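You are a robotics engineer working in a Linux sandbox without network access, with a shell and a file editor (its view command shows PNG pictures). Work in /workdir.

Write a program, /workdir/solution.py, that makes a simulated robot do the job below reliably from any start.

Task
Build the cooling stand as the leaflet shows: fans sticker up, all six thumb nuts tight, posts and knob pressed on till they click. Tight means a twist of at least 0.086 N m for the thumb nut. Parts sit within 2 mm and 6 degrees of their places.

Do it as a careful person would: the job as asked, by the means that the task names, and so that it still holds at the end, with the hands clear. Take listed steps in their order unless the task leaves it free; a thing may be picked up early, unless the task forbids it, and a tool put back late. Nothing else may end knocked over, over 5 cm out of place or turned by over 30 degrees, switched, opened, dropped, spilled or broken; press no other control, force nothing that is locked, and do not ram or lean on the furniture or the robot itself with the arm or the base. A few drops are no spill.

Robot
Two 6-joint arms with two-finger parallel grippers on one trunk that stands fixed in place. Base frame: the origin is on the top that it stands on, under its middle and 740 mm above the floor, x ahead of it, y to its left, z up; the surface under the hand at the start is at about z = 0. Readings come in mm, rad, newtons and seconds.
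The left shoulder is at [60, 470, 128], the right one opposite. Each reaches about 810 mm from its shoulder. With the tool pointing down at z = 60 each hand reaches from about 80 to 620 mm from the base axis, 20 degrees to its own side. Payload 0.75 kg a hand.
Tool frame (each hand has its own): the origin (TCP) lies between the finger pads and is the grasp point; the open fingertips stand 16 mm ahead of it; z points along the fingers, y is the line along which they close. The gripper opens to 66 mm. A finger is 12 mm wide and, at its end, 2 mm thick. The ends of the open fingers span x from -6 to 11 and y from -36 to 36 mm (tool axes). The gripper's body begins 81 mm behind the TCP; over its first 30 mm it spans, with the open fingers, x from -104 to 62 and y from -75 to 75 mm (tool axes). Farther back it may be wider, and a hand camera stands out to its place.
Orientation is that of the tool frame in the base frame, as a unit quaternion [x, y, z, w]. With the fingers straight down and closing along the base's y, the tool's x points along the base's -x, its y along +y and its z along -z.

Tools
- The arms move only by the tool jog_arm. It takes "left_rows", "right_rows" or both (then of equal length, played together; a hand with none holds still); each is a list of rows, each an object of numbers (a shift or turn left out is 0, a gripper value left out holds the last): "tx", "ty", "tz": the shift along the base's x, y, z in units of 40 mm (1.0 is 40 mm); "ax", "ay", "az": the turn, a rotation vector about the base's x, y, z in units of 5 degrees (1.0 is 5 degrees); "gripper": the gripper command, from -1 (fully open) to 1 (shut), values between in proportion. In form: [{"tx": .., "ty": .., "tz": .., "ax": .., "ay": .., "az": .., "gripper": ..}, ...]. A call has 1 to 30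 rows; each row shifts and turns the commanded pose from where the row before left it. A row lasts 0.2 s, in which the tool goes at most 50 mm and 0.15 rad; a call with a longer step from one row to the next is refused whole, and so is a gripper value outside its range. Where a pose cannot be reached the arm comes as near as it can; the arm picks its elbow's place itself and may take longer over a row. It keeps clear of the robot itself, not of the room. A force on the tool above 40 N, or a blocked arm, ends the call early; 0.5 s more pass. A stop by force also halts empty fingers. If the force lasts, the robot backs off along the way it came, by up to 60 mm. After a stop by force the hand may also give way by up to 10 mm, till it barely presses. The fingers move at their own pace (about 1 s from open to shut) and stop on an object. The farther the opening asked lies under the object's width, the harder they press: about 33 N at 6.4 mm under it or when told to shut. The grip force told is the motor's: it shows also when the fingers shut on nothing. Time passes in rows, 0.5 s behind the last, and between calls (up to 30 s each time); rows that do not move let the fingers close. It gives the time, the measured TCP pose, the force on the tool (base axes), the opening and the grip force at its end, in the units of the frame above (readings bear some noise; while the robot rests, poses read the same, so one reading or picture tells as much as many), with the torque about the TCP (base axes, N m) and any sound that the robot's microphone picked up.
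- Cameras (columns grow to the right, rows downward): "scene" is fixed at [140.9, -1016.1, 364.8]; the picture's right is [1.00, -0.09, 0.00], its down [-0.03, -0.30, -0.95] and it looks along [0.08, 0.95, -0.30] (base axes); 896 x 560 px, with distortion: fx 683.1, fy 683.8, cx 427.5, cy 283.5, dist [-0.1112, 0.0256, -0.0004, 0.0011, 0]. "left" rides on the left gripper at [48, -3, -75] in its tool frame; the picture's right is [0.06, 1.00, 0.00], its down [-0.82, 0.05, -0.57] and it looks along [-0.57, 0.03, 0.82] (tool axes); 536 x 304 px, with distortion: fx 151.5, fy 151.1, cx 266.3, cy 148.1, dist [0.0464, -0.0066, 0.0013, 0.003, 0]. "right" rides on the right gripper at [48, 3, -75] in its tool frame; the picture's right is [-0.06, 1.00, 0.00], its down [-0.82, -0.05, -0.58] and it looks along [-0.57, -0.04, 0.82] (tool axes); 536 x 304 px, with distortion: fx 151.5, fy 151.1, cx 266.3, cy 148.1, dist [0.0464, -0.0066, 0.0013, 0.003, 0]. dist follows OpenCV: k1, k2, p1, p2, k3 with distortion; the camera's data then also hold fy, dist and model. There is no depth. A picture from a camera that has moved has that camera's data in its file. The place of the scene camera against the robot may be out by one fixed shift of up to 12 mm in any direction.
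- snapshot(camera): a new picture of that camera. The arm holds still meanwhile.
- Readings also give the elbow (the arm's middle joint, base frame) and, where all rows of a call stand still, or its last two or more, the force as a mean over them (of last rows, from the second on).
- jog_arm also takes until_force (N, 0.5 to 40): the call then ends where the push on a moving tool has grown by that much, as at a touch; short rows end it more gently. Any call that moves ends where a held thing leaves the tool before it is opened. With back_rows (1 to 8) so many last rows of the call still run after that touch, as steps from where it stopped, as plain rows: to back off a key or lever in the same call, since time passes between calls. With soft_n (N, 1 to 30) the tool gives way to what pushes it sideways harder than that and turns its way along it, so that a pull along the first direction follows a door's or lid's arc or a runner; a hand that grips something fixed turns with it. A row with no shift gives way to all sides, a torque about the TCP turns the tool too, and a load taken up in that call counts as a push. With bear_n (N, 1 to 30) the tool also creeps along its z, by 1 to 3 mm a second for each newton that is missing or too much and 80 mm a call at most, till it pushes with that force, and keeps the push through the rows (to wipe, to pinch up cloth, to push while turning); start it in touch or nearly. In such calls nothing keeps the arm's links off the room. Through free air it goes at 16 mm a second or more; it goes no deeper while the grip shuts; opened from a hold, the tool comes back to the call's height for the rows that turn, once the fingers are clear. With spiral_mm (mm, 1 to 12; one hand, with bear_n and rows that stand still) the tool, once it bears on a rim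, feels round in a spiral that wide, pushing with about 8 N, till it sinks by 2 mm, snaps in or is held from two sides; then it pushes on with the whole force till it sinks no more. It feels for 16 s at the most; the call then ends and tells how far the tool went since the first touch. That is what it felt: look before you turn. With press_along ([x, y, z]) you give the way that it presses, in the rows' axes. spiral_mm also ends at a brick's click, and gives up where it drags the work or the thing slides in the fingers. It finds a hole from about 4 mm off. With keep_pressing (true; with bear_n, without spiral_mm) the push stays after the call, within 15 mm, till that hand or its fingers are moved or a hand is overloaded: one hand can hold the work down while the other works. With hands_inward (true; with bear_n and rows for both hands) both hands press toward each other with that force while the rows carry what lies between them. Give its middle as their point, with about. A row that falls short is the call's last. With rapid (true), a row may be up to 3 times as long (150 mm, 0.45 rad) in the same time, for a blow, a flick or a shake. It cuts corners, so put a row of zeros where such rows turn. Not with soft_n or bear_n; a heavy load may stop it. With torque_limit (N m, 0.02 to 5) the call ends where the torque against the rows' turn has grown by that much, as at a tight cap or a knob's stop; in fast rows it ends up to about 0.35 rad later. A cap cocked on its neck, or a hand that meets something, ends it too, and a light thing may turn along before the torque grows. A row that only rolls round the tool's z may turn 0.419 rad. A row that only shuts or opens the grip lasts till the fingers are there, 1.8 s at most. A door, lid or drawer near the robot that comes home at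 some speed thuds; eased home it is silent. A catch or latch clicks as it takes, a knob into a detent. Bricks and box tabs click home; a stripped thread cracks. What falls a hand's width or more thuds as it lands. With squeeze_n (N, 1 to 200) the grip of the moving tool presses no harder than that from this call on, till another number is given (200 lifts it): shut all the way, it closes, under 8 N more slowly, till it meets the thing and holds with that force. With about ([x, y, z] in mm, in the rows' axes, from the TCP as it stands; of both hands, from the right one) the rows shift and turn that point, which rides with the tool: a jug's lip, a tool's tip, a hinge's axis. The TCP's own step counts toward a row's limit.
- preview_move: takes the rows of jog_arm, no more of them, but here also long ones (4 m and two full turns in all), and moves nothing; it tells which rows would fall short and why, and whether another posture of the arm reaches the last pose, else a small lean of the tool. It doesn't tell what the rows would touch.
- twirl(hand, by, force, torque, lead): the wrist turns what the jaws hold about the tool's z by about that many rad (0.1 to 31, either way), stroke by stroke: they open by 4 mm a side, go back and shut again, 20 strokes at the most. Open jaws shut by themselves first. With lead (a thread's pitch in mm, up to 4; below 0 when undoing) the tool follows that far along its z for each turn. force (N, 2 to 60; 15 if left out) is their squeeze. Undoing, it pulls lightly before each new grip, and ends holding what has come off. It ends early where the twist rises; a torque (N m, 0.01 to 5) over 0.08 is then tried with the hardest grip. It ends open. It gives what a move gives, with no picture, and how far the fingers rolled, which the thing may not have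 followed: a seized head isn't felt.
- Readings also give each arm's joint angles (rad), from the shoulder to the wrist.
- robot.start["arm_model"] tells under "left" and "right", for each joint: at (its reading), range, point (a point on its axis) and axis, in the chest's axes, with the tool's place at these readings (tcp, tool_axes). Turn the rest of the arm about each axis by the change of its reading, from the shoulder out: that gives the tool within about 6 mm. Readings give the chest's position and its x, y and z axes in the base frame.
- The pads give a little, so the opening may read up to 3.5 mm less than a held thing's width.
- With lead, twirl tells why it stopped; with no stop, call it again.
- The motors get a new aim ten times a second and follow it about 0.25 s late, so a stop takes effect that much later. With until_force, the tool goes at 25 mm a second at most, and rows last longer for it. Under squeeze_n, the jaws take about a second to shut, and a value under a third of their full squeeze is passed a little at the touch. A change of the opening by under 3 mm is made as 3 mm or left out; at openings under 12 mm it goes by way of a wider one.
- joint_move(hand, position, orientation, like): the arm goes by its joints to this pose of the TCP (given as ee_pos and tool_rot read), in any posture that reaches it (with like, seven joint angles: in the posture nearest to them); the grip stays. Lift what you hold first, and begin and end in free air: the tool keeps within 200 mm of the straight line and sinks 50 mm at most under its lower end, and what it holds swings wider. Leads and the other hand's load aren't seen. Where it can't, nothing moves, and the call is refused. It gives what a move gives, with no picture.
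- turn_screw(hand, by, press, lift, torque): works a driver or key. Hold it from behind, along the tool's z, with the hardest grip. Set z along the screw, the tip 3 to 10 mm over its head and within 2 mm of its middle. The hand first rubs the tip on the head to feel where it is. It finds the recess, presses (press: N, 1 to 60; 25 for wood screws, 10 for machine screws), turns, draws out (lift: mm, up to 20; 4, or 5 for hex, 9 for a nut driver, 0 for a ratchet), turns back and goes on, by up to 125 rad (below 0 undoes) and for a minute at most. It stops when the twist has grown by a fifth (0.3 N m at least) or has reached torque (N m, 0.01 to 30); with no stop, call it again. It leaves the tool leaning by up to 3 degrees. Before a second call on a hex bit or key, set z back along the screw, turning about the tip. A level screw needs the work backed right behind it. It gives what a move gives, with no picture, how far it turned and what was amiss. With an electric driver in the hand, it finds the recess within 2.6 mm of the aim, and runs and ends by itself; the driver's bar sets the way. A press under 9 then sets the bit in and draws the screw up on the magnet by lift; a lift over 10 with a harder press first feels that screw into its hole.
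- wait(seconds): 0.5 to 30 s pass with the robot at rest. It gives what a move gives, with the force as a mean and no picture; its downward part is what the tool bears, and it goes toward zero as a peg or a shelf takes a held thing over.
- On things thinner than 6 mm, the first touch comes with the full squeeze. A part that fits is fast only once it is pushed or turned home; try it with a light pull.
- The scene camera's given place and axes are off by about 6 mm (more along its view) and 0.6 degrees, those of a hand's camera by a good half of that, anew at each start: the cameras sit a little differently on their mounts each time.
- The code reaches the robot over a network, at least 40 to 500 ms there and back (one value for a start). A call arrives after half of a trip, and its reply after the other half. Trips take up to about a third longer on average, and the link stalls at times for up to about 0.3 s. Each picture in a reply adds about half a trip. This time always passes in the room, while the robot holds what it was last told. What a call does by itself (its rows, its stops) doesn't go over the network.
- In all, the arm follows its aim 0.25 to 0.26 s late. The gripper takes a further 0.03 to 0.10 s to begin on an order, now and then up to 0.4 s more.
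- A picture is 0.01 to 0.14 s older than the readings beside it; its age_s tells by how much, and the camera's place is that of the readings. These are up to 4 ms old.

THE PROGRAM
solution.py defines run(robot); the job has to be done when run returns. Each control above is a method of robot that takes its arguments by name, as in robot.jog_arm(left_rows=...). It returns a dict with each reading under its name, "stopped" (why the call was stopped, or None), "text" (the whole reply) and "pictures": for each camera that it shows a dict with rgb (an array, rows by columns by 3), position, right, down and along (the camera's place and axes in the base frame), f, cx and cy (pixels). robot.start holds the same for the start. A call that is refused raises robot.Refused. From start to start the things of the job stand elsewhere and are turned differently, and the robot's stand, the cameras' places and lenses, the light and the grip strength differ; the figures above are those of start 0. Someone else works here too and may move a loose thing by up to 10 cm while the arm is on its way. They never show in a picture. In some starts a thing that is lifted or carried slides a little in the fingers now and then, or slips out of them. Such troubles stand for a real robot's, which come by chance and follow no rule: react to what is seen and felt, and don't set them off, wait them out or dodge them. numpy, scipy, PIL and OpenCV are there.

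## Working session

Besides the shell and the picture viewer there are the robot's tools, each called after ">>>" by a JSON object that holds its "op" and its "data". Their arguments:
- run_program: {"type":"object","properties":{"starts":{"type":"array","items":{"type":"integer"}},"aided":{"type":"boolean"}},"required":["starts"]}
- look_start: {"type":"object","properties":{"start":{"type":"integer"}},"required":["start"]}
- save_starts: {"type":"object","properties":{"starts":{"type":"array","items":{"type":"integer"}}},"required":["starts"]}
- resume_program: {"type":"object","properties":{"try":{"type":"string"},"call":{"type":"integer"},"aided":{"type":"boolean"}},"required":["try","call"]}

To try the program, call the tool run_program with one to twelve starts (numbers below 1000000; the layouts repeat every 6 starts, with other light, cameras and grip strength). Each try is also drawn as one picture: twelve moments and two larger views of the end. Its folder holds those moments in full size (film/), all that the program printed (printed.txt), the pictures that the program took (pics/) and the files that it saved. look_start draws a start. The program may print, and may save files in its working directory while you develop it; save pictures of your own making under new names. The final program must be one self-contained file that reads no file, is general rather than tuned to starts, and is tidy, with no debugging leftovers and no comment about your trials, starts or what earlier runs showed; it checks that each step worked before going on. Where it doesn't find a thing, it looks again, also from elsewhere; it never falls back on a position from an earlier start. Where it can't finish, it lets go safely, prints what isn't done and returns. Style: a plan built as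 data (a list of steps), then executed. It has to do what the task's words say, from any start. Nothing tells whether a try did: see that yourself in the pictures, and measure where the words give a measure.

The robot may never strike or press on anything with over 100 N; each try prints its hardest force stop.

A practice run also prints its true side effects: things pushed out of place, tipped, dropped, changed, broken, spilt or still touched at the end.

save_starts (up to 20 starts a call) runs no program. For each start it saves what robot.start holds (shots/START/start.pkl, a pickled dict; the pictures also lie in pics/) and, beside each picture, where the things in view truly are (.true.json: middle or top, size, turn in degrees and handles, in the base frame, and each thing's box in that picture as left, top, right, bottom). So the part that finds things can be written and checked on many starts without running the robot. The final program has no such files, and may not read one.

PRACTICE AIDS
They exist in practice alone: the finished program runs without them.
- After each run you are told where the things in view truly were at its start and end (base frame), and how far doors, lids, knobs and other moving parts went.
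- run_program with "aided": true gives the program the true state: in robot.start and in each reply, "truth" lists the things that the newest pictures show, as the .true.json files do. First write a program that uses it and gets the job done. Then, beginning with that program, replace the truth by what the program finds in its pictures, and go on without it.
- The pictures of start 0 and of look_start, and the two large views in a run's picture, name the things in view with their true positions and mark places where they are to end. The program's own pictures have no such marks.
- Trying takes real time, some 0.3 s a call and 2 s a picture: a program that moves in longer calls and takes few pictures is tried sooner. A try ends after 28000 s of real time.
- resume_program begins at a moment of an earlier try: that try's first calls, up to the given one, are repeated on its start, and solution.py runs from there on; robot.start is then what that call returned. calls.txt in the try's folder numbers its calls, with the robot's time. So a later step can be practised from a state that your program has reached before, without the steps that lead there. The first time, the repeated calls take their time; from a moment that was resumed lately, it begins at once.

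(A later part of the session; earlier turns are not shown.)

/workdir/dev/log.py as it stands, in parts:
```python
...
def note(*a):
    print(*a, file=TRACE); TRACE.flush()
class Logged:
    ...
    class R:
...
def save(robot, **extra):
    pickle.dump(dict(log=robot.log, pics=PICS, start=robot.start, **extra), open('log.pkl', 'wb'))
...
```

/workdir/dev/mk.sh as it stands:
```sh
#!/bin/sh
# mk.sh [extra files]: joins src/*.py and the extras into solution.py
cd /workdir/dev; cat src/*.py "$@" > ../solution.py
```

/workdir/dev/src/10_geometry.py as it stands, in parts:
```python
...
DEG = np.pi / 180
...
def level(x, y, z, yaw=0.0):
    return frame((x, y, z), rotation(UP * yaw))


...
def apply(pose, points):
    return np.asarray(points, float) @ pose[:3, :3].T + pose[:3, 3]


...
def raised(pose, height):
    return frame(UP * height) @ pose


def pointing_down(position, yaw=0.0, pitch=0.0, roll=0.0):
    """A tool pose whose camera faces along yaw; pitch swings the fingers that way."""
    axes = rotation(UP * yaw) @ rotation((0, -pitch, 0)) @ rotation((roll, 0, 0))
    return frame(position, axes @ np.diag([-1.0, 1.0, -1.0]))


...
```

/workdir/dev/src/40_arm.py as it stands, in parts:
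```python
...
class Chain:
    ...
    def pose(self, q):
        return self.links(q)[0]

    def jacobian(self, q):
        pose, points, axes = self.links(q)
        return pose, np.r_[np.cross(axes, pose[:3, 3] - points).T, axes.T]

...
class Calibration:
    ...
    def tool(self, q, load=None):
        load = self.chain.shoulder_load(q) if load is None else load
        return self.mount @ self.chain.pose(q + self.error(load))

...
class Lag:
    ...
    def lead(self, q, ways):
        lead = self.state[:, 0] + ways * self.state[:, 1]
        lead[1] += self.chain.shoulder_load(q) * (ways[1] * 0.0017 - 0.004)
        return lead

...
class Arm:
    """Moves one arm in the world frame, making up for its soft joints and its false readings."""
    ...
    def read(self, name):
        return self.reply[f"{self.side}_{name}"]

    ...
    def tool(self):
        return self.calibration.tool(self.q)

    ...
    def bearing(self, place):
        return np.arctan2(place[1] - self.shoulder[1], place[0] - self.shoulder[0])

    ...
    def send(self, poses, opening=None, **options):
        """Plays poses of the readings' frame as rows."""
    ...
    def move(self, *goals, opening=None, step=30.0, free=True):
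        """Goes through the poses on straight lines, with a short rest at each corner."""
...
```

View /workdir/v/a.png

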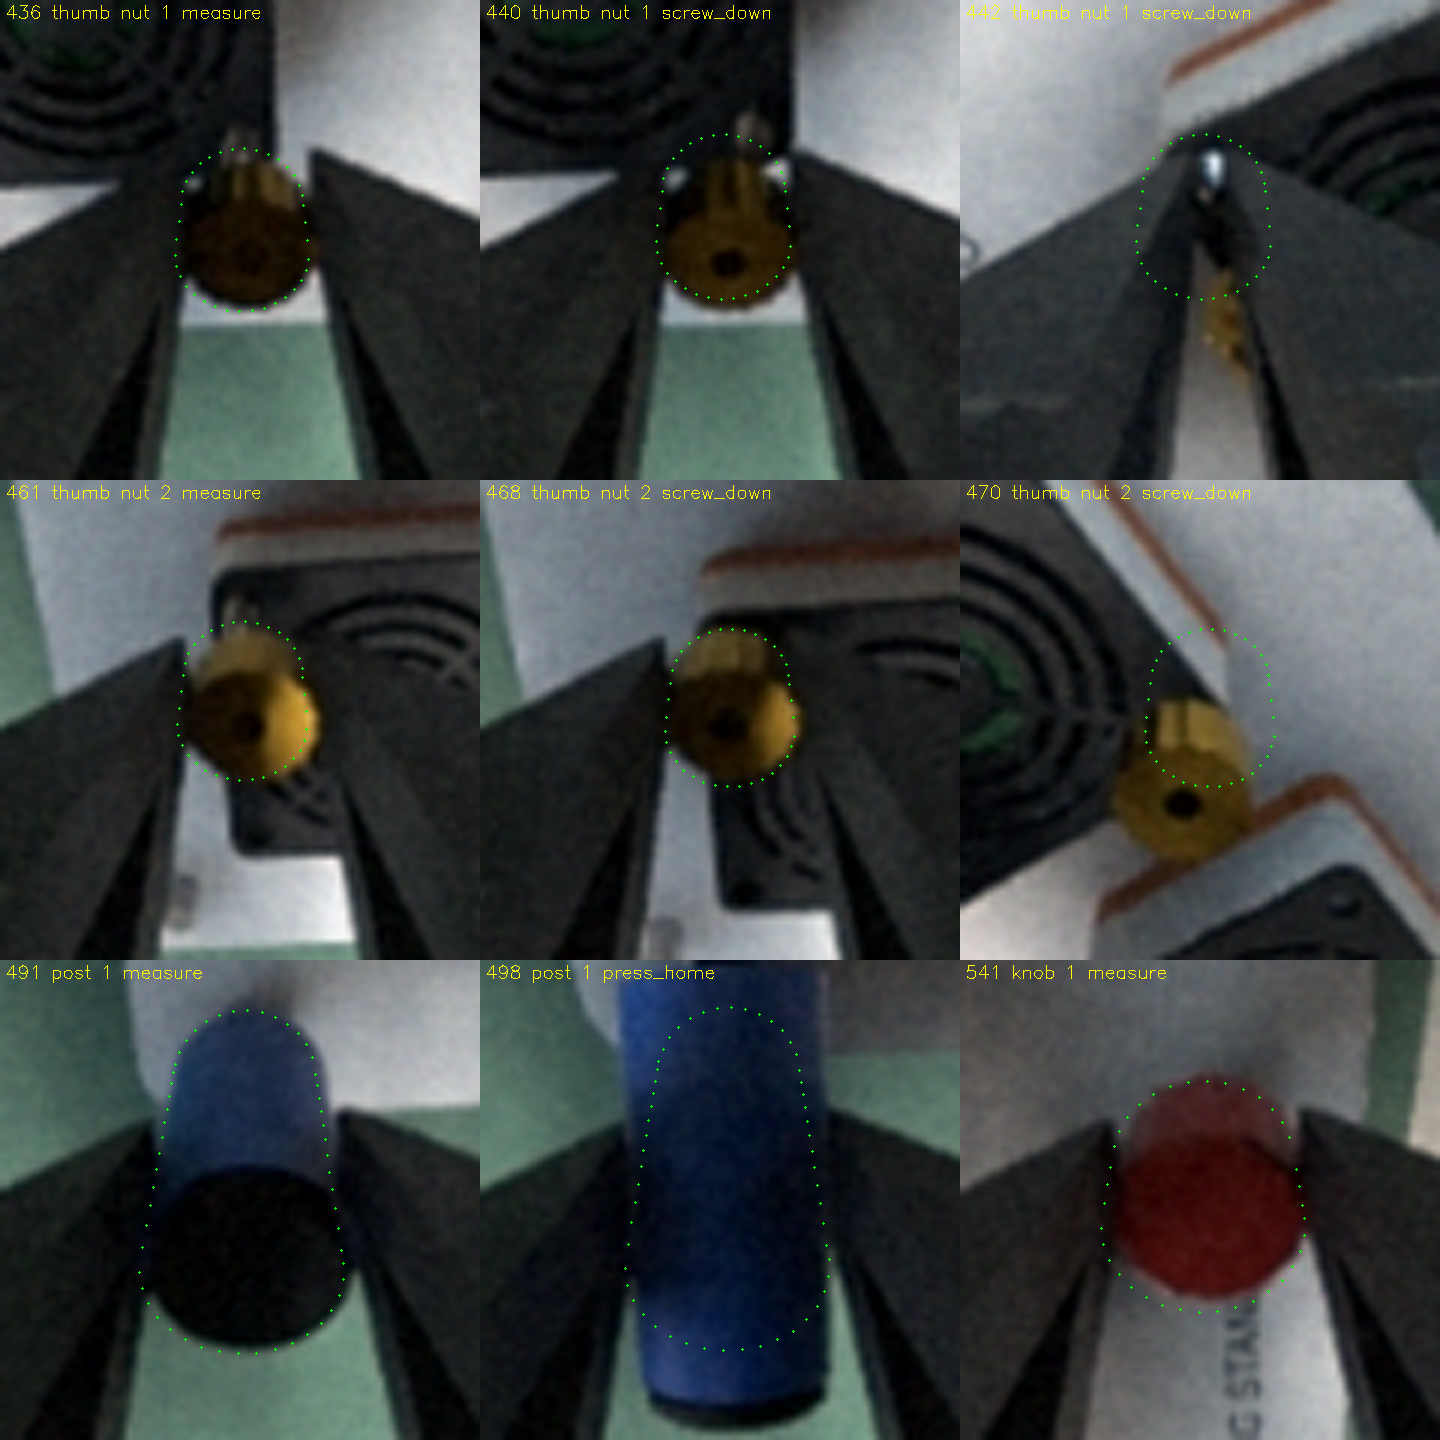

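```bash
cd /workdir/dev; cat > e9.py <<'E'
def run(robot):
    robot=Logged(robot); L,R=Arm(robot,'left'),Arm(robot,'right'); rows=[]
    b=[t for t in robot.start['truth'] if 'base' in t['name']][0]; base=level(*b['centre'][:2],28,b['yaw']*DEG)
    try:
        L.move(pointing_down((330,400,220),0))
        c=apply(base,(-65,-40,0)); T=pointing_down(c+(0,0,70),R.bearing(c)); R.move(raised(T,80),T,opening=0)
        for k in range(20):
            z=R.tool[2,3]; R.move(raised(T,-4*k-4),free=False)
            if R.tool[2,3]>T[2,3]-4*k-4+4: break
        R.move(raised(T,R.tool[2,3]-T[2,3]+1),free=False); q0=R.q.copy(); b0=R.lag.lead(q0,np.zeros(6))
        def go(d):
            aim=q0+b0+np.array(d)*1e-3; R.send([R.chain.pose(aim)]*4)
            J=R.chain.jacobian(R.q)[1].copy(); J[:3]*=1e-3; W=np.r_[R.read('mean force'),R.read('moment')]
            rows.append((aim-R.q,-J.T@W)); note(d,'moved',((R.q-q0)*1e3).round(),'e',((aim-R.q)*1e3).round(),'tau',-J.T@W,'F',W[:3],R.tool[:3,3])
        for d in [(0,0,0),(15,0,0),(30,0,0),(30,15,0),(45,25,0),(60,35,0),(75,45,0),(75,55,0),(75,35,0),(60,35,0),(60,35,10),(60,35,20),(60,35,-10),(60,35,-20),(60,35,0),(30,20,0),(0,0,0)]: go([0,d[0],d[1],0,d[2],0])
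        for j in (0,3,5):
            for a in (0,10,20,-10,-20): go(np.array([0,60,35,0,0,0])+np.eye(6)[j]*a)
        go([0]*6); E=np.array([r[0] for r in rows]); Tq=np.array([r[1] for r in rows])
        for j in range(6): p=np.polyfit(E[:,j],Tq[:,j],1); print(j,p,np.std(Tq[:,j]-np.polyval(p,E[:,j])).round(3),b0[j]*1e3)
        R.move(raised(T,30))
    finally: save(robot)
E
./mk.sh log.py e9.py
```

```text
(no output)
```

>>> {"op": "run_program", "data": {"starts": [0,8], "aided": true}}

```text
start 0: the program crashed; ended at 41 s after 26 calls; force stops 1, the hardest at 41 N; side effects: none; picture: runs/016_start0/film.png
truly, at the start (base frame, mm): cooling stand base middle [274.0, -206.0, 31.0], turned -85.0 degrees; dust filter middle [198.0, 60.0, 4.0], turned -81.0 degrees; white fan middle [104.0, -21.0, 8.0], turned -71.0 degrees; finger guard middle [268.0, -420.0, 11.0], turned -84.0 degrees; dust filter middle [309.0, 107.0, 4.0], turned -69.0 degrees; white fan middle [280.0, 4.0, 8.0], turned -89.0 degrees; finger guard middle [349.0, -411.0, 11.0], turned -84.0 degrees; dust filter middle [406.0, 96.0, 4.0], turned -80.0 degrees; white fan middle [421.0, -31.0, 8.0], turned -92.0 degrees; finger guard middle [431.0, -402.0, 11.0], turned -84.0 degrees; thumb nut middle [419.0, -179.0, 6.0], turned 127.0 degrees; thumb nut middle [399.0, -93.0, 6.0], turned 96.0 degrees; thumb nut middle [384.0, -168.0, 6.0], turned 99.0 degrees; thumb nut middle [405.0, -246.0, 6.0], turned 80.0 degrees; thumb nut middle [447.0, -247.0, 6.0], turned 80.0 degrees; thumb nut middle [422.0, -313.0, 6.0], turned 66.0 degrees
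truly, at the end (base frame, mm): cooling stand base middle [274.0, -206.0, 31.0], turned -85.0 degrees; dust filter middle [198.0, 60.0, 4.0], turned -81.0 degrees; white fan middle [104.0, -21.0, 8.0], turned -71.0 degrees; finger guard middle [268.0, -420.0, 11.0], turned -84.0 degrees; dust filter middle [309.0, 107.0, 4.0], turned -69.0 degrees; white fan middle [280.0, 4.0, 8.0], turned -89.0 degrees; finger guard middle [349.0, -411.0, 11.0], turned -84.0 degrees; dust filter middle [406.0, 96.0, 4.0], turned -80.0 degrees; white fan middle [421.0, -31.0, 8.0], turned -92.0 degrees; finger guard middle [431.0, -402.0, 11.0], turned -84.0 degrees; thumb nut middle [419.0, -179.0, 6.0], turned 127.0 degrees; thumb nut middle [399.0, -93.0, 6.0], turned 96.0 degrees; thumb nut middle [384.0, -168.0, 6.0], turned 99.0 degrees; thumb nut middle [405.0, -246.0, 6.0], turned 80.0 degrees; thumb nut middle [447.0, -247.0, 6.0], turned 80.0 degrees; thumb nut middle [422.0, -313.0, 6.0], turned 66.0 degrees
Traceback (most recent call last):
  File "solution.py", line 1329, in run
    for d in [(0,0,0),(15,0,0),(30,0,0),(30,15,0),(45,25,0),(60,35,0),(75,45,0),(75,55,0),(75,35,0),(60,35,0),(60,35,10),(60,35,20),(60,35,-10),(60,35,-20),(60,35,0),(30,20,0),(0,0,0)]: go([0,d[0],d[1],0,d[2],0])
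                                                                                                                                                                                          ~~^^^^^^^^^^^^^^^^^^^^^^^^
  File "solution.py", line 1326, in go
    aim=q0+b0+np.array(d)*1e-3; R.send([R.chain.pose(aim)]*4)
                                ~~~~~~^^^^^^^^^^^^^^^^^^^^^^^
  File "solution.py", line 781, in send
    raise Failed(f"the {self.side} arm stopped: {reply['stopped'] or 'out of reach'}")
<run_path>.Failed: the right arm stopped: stopped in row 2 (right hand): the force on the tool passed its limit at 41 N (the readings are from after the stop); the commanded pose is now the measured one

start 8: the program crashed; ended at 47 s after 24 calls; force stops 1, the hardest at 42 N; side effects: none; picture: runs/016_start8/film.png
truly, at the start (base frame, mm): cooling stand base middle [224.0, -214.0, 31.0], turned -114.0 degrees; dust filter middle [226.0, 117.0, 4.0], turned -113.0 degrees; white fan middle [169.0, -1.0, 8.0], turned -70.0 degrees; finger guard middle [251.0, -436.0, 11.0], turned -89.0 degrees; dust filter middle [306.0, 90.0, 4.0], turned -90.0 degrees; white fan middle [280.0, -3.0, 8.0], turned -110.0 degrees; finger guard middle [333.0, -435.0, 11.0], turned -89.0 degrees; dust filter middle [398.0, 94.0, 4.0], turned -67.0 degrees; white fan middle [402.0, 0.0, 8.0], turned -80.0 degrees; finger guard middle [415.0, -434.0, 11.0], turned -89.0 degrees; thumb nut middle [435.0, -149.0, 6.0], turned 110.0 degrees; thumb nut middle [452.0, -238.0, 6.0], turned 88.0 degrees; thumb nut middle [390.0, -130.0, 6.0], turned 100.0 degrees; thumb nut middle [406.0, -192.0, 6.0], turned 102.0 degrees; thumb nut middle [403.0, -256.0, 6.0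], turned 105.0 degrees; thumb nut middle [409.0, -315.0, 6.0], turned 128.0 degrees
truly, at the end (base frame, mm): cooling stand base middle [224.0, -214.0, 31.0], turned -114.0 degrees; dust filter middle [226.0, 117.0, 4.0], turned -113.0 degrees; white fan middle [169.0, -1.0, 8.0], turned -70.0 degrees; finger guard middle [251.0, -436.0, 11.0], turned -89.0 degrees; dust filter middle [306.0, 90.0, 4.0], turned -90.0 degrees; white fan middle [280.0, -3.0, 8.0], turned -110.0 degrees; finger guard middle [333.0, -435.0, 11.0], turned -89.0 degrees; dust filter middle [398.0, 94.0, 4.0], turned -67.0 degrees; white fan middle [402.0, 0.0, 8.0], turned -80.0 degrees; finger guard middle [415.0, -434.0, 11.0], turned -89.0 degrees; thumb nut middle [435.0, -149.0, 6.0], turned 110.0 degrees; thumb nut middle [452.0, -238.0, 6.0], turned 88.0 degrees; thumb nut middle [390.0, -130.0, 6.0], turned 100.0 degrees; thumb nut middle [406.0, -192.0, 6.0], turned 102.0 degrees; thumb nut middle [403.0, -256.0, 6.0], turned 105.0 degrees; thumb nut middle [409.0, -315.0, 6.0], turned 128.0 degrees
Traceback (most recent call last):
  File "solution.py", line 1329, in run
    for d in [(0,0,0),(15,0,0),(30,0,0),(30,15,0),(45,25,0),(60,35,0),(75,45,0),(75,55,0),(75,35,0),(60,35,0),(60,35,10),(60,35,20),(60,35,-10),(60,35,-20),(60,35,0),(30,20,0),(0,0,0)]: go([0,d[0],d[1],0,d[2],0])
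                                                                                                                                                                                          ~~^^^^^^^^^^^^^^^^^^^^^^^^
  File "solution.py", line 1326, in go
    aim=q0+b0+np.array(d)*1e-3; R.send([R.chain.pose(aim)]*4)
                                ~~~~~~^^^^^^^^^^^^^^^^^^^^^^^
  File "solution.py", line 781, in send
    raise Failed(f"the {self.side} arm stopped: {reply['stopped'] or 'out of reach'}")
<run_path>.Failed: the right arm stopped: stopped in row 3 (right hand): the force on the tool passed its limit at 42 N (the readings are from after the stop); the commanded pose is now the measured one
```

```bash
cd /workdir; ls dev dev/src; ls runs | tail -20
```

```text
dev:
a1.py
a10.pkl
a10.py
a11.py
a12.py
a13.py
a14.py
a15.py
a16.py
a17.py
a18.py
a19.py
a2.pkl
a2.py
a20.py
a21.py
a22.py
a23.py
a24.py
a25.py
a26.py
a27.py
a28.py
a29.py
a3.py
a30.py
a31.py
a32.py
a33.py
a34.py
a35.py
a36.py
a4.py
a5.py
a6.py
a7.py
a8.py
a9.py
cal0.pkl
cal1.pkl
cal4.pkl
e1.py
e2.py
e3.py
e4.py
e5.py
e6.py
e7.py
e8.py
e9.py
kin0.py
lib0.py
log.py
mk.sh
rig0.py
short.txt
src
tr.sh
util.py
vc.py
vw.py

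dev/src:
10_geometry.py
20_picture.py
30_base.py
35_parts.py
40_arm.py
50_bench.py
60_builder.py
008_start20
008_start21
008_start22
008_start23
008_start24
008_start25
009_start20
010_start0
010_start1
011_start1
012_start1
013_start0
013_start1
014_start2
014_start3
014_start4
014_start5
015_start1
016_start0
016_start8
```

```bash
cd /workdir/dev; cat src/10_geometry.py src/20_picture.py src/30_base.py
```

```text
"""Builds the cooling stand: filters, fans, guards, thumb nuts, posts and the knob.

Each arm first calibrates itself on the stand's base, seen by its hand camera.  Every part is
then found and measured on the table, measured again in the fingers, brought over its stud or
peg as seen in one picture with the base, and checked once it is on.
Lengths are in mm and angles in rad.  The world frame is level, with the table at z = 0.
"""
import itertools
from dataclasses import dataclass

import cv2
import numpy as np
from scipy.spatial.transform import Rotation

# ---------------------------------------------------------------------------- geometry

UP = np.array([0.0, 0.0, 1.0])
DEG = np.pi / 180
norm = np.linalg.norm


def rotation(vector):
    return cv2.Rodrigues(np.asarray(vector, float))[0]


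def rotation_vector(matrix):
    return Rotation.from_matrix(matrix).as_rotvec()


def frame(position=(0, 0, 0), axes=None):
    pose = np.eye(4)
    pose[:3, 3] = position
    if axes is not None:
        pose[:3, :3] = axes
    return pose


def level(x, y, z, yaw=0.0):
    return frame((x, y, z), rotation(UP * yaw))


def yaw_of(pose):
    return np.arctan2(pose[1, 0], pose[0, 0])


def inverse(pose):
    return frame(-pose[:3, :3].T @ pose[:3, 3], pose[:3, :3].T)


def apply(pose, points):
    return np.asarray(points, float) @ pose[:3, :3].T + pose[:3, 3]


def twist(vector):
    return frame(vector[:3], rotation(vector[3:]))


def untwist(pose):
    return np.r_[pose[:3, 3], rotation_vector(pose[:3, :3])]


def raised(pose, height):
    return frame(UP * height) @ pose


def pointing_down(position, yaw=0.0, pitch=0.0, roll=0.0):
    """A tool pose whose camera faces along yaw; pitch swings the fingers that way."""
    axes = rotation(UP * yaw) @ rotation((0, -pitch, 0)) @ rotation((roll, 0, 0))
    return frame(position, axes @ np.diag([-1.0, 1.0, -1.0]))


def wrapped(angle, period=2 * np.pi):
    return (angle + period / 2) % period - period / 2


def heading(angle):
    return np.stack([np.cos(angle), np.sin(angle), np.zeros_like(angle)], -1)


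class Failed(Exception):
    """An action did not work; the step may be tried again."""


# ---------------------------------------------------------------------------- pictures

# Corners of the finger and of its carriage on the +y side of the shut gripper (tool frame).
FINGER = [(8, 0, 16), (-3, 0, 16), (8, 3, 16), (-20, 0, -62), (17, 0, -58), (13, 19, -22),
          (17, 42, -50), (-8, 42, -50)]
CARRIAGE = [(13, 19, -22), (15, 55, -30), (19, 80, -44), (10, 120, -62), (-8, 0, -62)]


class Picture:
    """A hand camera's picture, with the camera's pose in the world and what hides its view."""

    def __init__(self, data, pose, white=(1, 1, 1)):
        self.rgb = np.asarray(data["rgb"], np.float32) / np.float32(white)
        self.gray = self.rgb.mean(2)
        self.focal = np.array([data["f"], data.get("fy", data["f"])])
        self.centre = np.array([data["cx"], data["cy"]])
        self.distortion = np.array(data.get("dist", np.zeros(5)), float)
        self.pose = pose
        self.clear = np.ones(self.gray.shape, np.uint8)

    def project(self, points):
        local = apply(inverse(self.pose), points)
        depth = np.maximum(local[..., 2], 1e-3)
        x, y = local[..., 0] / depth, local[..., 1] / depth
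        k1, k2, p1, p2, k3 = self.distortion
        r2 = np.minimum(x * x + y * y, 5.5)
        gain = 1 + r2 * (k1 + r2 * (k2 + r2 * k3))
        bent = np.stack([x * gain + 2 * p1 * x * y + p2 * (r2 + 2 * x * x),
                         y * gain + 2 * p2 * x * y + p1 * (r2 + 2 * y * y)], -1)
        return np.clip(bent * self.focal + self.centre, -1e4, 1e4)

    def hide(self, corners, margin=3):
        """Marks the view of the convex body with these corners as blocked."""
        if apply(inverse(self.pose), corners)[:, 2].min() < 0:
            return
        hull = cv2.convexHull(np.round(self.project(corners)).astype(np.int32))
        cv2.fillConvexPoly(self.clear, hull, 0)
        cv2.polylines(self.clear, [hull], True, 0, 2 * margin + 1)

    def hide_fingers(self, tool, opening, margin):
        for side, body in itertools.product((-1, 1), (FINGER, CARRIAGE)):
            self.hide(apply(tool, (np.array(body) + (0, opening / 2, 0)) * (1, side, 1)), margin)
        self.clear[-45:] = 0

    def shows(self, pixels):
        pixels = pixels.astype(np.float32).reshape(-1, 1, 2) if pixels.ndim < 3 else pixels
        inside = np.zeros_like(self.clear)
        inside[3:-3, 3:-3] = self.clear[3:-3, 3:-3]
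        return np.squeeze(sample(inside, pixels, cv2.INTER_NEAREST)) > 0

    def top_view(self, image, grid):
        """The image at a grid of world points, and where the picture shows them."""
        pixels = self.project(grid)
        return sample(image, pixels, cv2.INTER_LINEAR), self.shows(pixels)


def sample(image, pixels, how=cv2.INTER_CUBIC):
    return cv2.remap(image, pixels.astype(np.float32), None, how)


def plane_grid(xs, ys, z):
    x, y = np.meshgrid(xs, ys)
    return np.stack([x, y, np.full(x.shape, float(z))], -1)


# An edge model has one row a point: place (3), tangent (3), the way to the darker side (3), weight.

def edges(points, darker, tangents=None, weight=1.0):
    darker = np.broadcast_to(darker, np.shape(points))
    tangents = np.cross(UP, darker) if tangents is None else np.broadcast_to(tangents, darker.shape)
    return np.c_[points, tangents, darker, np.broadcast_to(weight, len(darker))]


def circle_edges(centre, radius, count, darker_outside, weight=1.0):
    out = heading((np.arange(count) + 0.5) * 2 * np.pi / count)
    return edges(centre + radius * out, out if darker_outside else -out, weight=weight)


def rounded_outline(half_x, half_y, radius, step):
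    """Points and outward normals of a rectangle with round corners."""
    points, normals = [], []
    for quarter, (ahead, aside) in enumerate([(half_x, half_y), (half_y, half_x)] * 2):
        count = int(2 * (aside - radius) / step)
        along = ((np.arange(count) + 0.5) / count * 2 - 1) * (aside - radius)
        arc = heading(np.array([1, 3, 5]) * np.pi / 12)
        turn = rotation(UP * quarter * np.pi / 2).T
        points += [np.c_[np.full(count, ahead), along, np.zeros(count)] @ turn,
                   ((ahead - radius, aside - radius, 0) + radius * arc) @ turn]
        normals += [np.tile(turn[0], (count, 1)), arc @ turn]
    return np.vstack(points), np.vstack(normals)


def find_edges(image, pixels, normals, reach):
    """Along each normal, the offset and the strength of the best step from bright to dark."""
    steps = np.arange(-reach - 1, reach + 1.01, 0.25)
    line = pixels[:, None] + steps[None, :, None] * normals[:, None]
    across = (normals[:, ::-1] * (-1, 1))[:, None]
    profile = sum(sample(image, line + k * across) for k in (-0.7, 0, 0.7)) / 3
    smooth = (profile[:, :-2] + profile[:, 1:-1] + profile[:, 2:]) / 3
    drop, steps = smooth[:, :-4] - smooth[:, 4:], steps[4:-4]
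    before, middle, after = drop[:, :-2], drop[:, 1:-1], drop[:, 2:]
    score = np.where((middle >= before) & (middle > after), middle, 0)
    score *= np.exp(-0.5 * (steps / reach) ** 2)
    best = np.arange(len(pixels)), score.argmax(1)
    bend = np.minimum(before[best] - 2 * middle[best] + after[best], -1e-6)
    offset = steps[best[1]] + 0.125 * np.clip((before[best] - after[best]) / bend, -1, 1)
    return offset, np.where(score[best] > 0, middle[best], 0)


@dataclass
class Fit:
    pose: np.ndarray
    information: np.ndarray
    support: float
    matched: float


def fit_edges(picture, image, model, pose, spread, reaches, contrast=6.0):
    """Moves a model from pose till its edges lie on the image's.

    model gives the edges for a camera place in its own frame; spread is how far the pose may be
    out, along and about its own axes; reaches are the search widths in pixels, coarse to fine.
    """
    start, prior = pose, np.diag(np.asarray(spread, float) ** -2)
    for reach in reaches:
        rows = model(apply(inverse(pose), picture.pose[:3, 3]))
        points = rows[:, :3]
        pixels = picture.project(apply(pose, points))
        along, darker = (picture.project(apply(pose, points + 0.1 * rows[:, k:k + 3])) - pixels
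                         for k in (3, 6))
        normals = along[:, ::-1] * (1, -1) / (norm(along, axis=1)[:, None] + 1e-9)
        normals *= np.sign((normals * darker).sum(1))[:, None]
        offset, strength = find_edges(image, pixels, normals, reach)
        seen = picture.shows(pixels) * rows[:, 9]
        found = seen * (strength > contrast)
        targets = pixels + offset[:, None] * normals

        def misses(trial):
            return ((targets - picture.project(apply(trial, points))) * normals).sum(1)

        width = max(0.35, reach / 3)
        for _ in range(4):
            miss = misses(pose)
            slopes = np.stack([(miss - misses(pose @ twist(e))) / 1e-4 for e in np.eye(6) * 1e-4], 1)
            weights = found / (1 + (miss / width) ** 2) ** 2 / width ** 2
            information = slopes.T @ (slopes * weights[:, None])
            pull = slopes.T @ (weights * miss) - prior @ untwist(inverse(start) @ pose)
            pose = pose @ twist(np.linalg.solve(information + prior, pull))
    matched = (found * (np.abs(misses(pose)) < 0.7)).sum()
    return Fit(pose, information, matched / max(seen.sum(), 1), matched)


def correlation(view, shown, template, weights):
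    """The weighted correlation of a template with the shown part of a view, at every place."""
    shown = shown.astype(np.float32)

    def total(image, kernel):
        return cv2.filter2D(image, -1, kernel.astype(np.float32), borderType=cv2.BORDER_CONSTANT)

    view = (view - view.mean()) * shown
    cover = total(shown, weights) + 1e-3
    mean_view, mean_template = total(view, weights) / cover, total(shown, weights * template) / cover
    joint = total(view, weights * template) / cover - mean_view * mean_template
    view_spread = total(view * view, weights) / cover - mean_view ** 2
    template_spread = total(shown, weights * template ** 2) / cover - mean_template ** 2
    score = joint / np.sqrt(np.maximum(view_spread, 25) * np.maximum(template_spread, 0.02))
    return score * np.sqrt(np.clip(cover / weights.sum(), 0, 1))


# ---------------------------------------------------------------------------- the stand's base

# The base's frame lies in the middle of its top plate, x along it, y towards the fan stations.
PLATE_Z = 28.0
PLATE_HALF = (145.0, 70.0)
STATIONS = [np.array([x, 15.0, 0.0]) for x in (-75, 0, 75)]
VENT_RADIUS = 23.0
STUD_HEIGHT = 34.0
STUDS = [station + (side * 20, side * 20, 0) for station in STATIONS for side in (-1, 1)]
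PEGS = [np.array([x, y, 0.0]) for y in (52, -52) for x in (-127, 127)]
SHAFT = np.array([0.0, -50.0, 0.0])
PEG_HEIGHT = 10.0
PLATE_OUTLINE = rounded_outline(*PLATE_HALF, 10, 6)
VENT_EDGES = [circle_edges(station, VENT_RADIUS, 36, False) for station in STATIONS]


def base_edges(camera):
    """The vents, and the plate's rounded rim where the camera's sight lines graze it."""
    points, out = PLATE_OUTLINE
    fillet = 1.5
    axis = points - (fillet + 0.25) * out - fillet * UP
    beyond = ((axis - camera) * out).sum(1)
    grazed = (camera[2] * out + beyond[:, None] * UP) / np.hypot(beyond, camera[2])[:, None]
    rim = np.where(beyond[:, None] > 0, grazed, (out + UP) / np.sqrt(2))
    return np.vstack([edges(axis + fillet * rim, out, weight=np.where(beyond > 0, 1, 0.05))]
                     + VENT_EDGES)


def search_base(picture):
    """The base's pose, from anywhere in the picture."""
    step = 4.0
    centre = picture.pose[:3, 3]
    span = np.arange(-400, 401, step)
    grid = plane_grid(centre[0] + span, centre[1] + span, PLATE_Z)
    view, shown = picture.top_view(cv2.GaussianBlur(picture.gray, (0, 0), 0.8), grid)
    patch = plane_grid(*[np.arange(-180, 181, step)] * 2, 0)
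    guesses = []
    for yaw in np.arange(0, 360, 6) * DEG:
        local = patch @ rotation(UP * yaw)
        outside = (np.abs(local[..., :2]) - PLATE_HALF).max(-1)
        vent = np.min([norm(local - station, axis=-1) for station in STATIONS], 0) < VENT_RADIUS
        score = correlation(view, shown, (outside < 0) & ~vent, (outside < 16) * (1.0 + 2 * vent))
        best = np.unravel_index(score.argmax(), score.shape)
        guesses.append((score[best], level(*grid[best], yaw)))
    guesses.sort(key=lambda guess: -guess[0])
    fits = [fit_edges(picture, picture.gray, base_edges, pose, [30, 30, 30, 0.15, 0.15, 0.2],
                      (9, 7, 5, 4, 3, 2, 1.5)) for _, pose in guesses[:5]]
    return max(fits, key=lambda fit: fit.matched)
```

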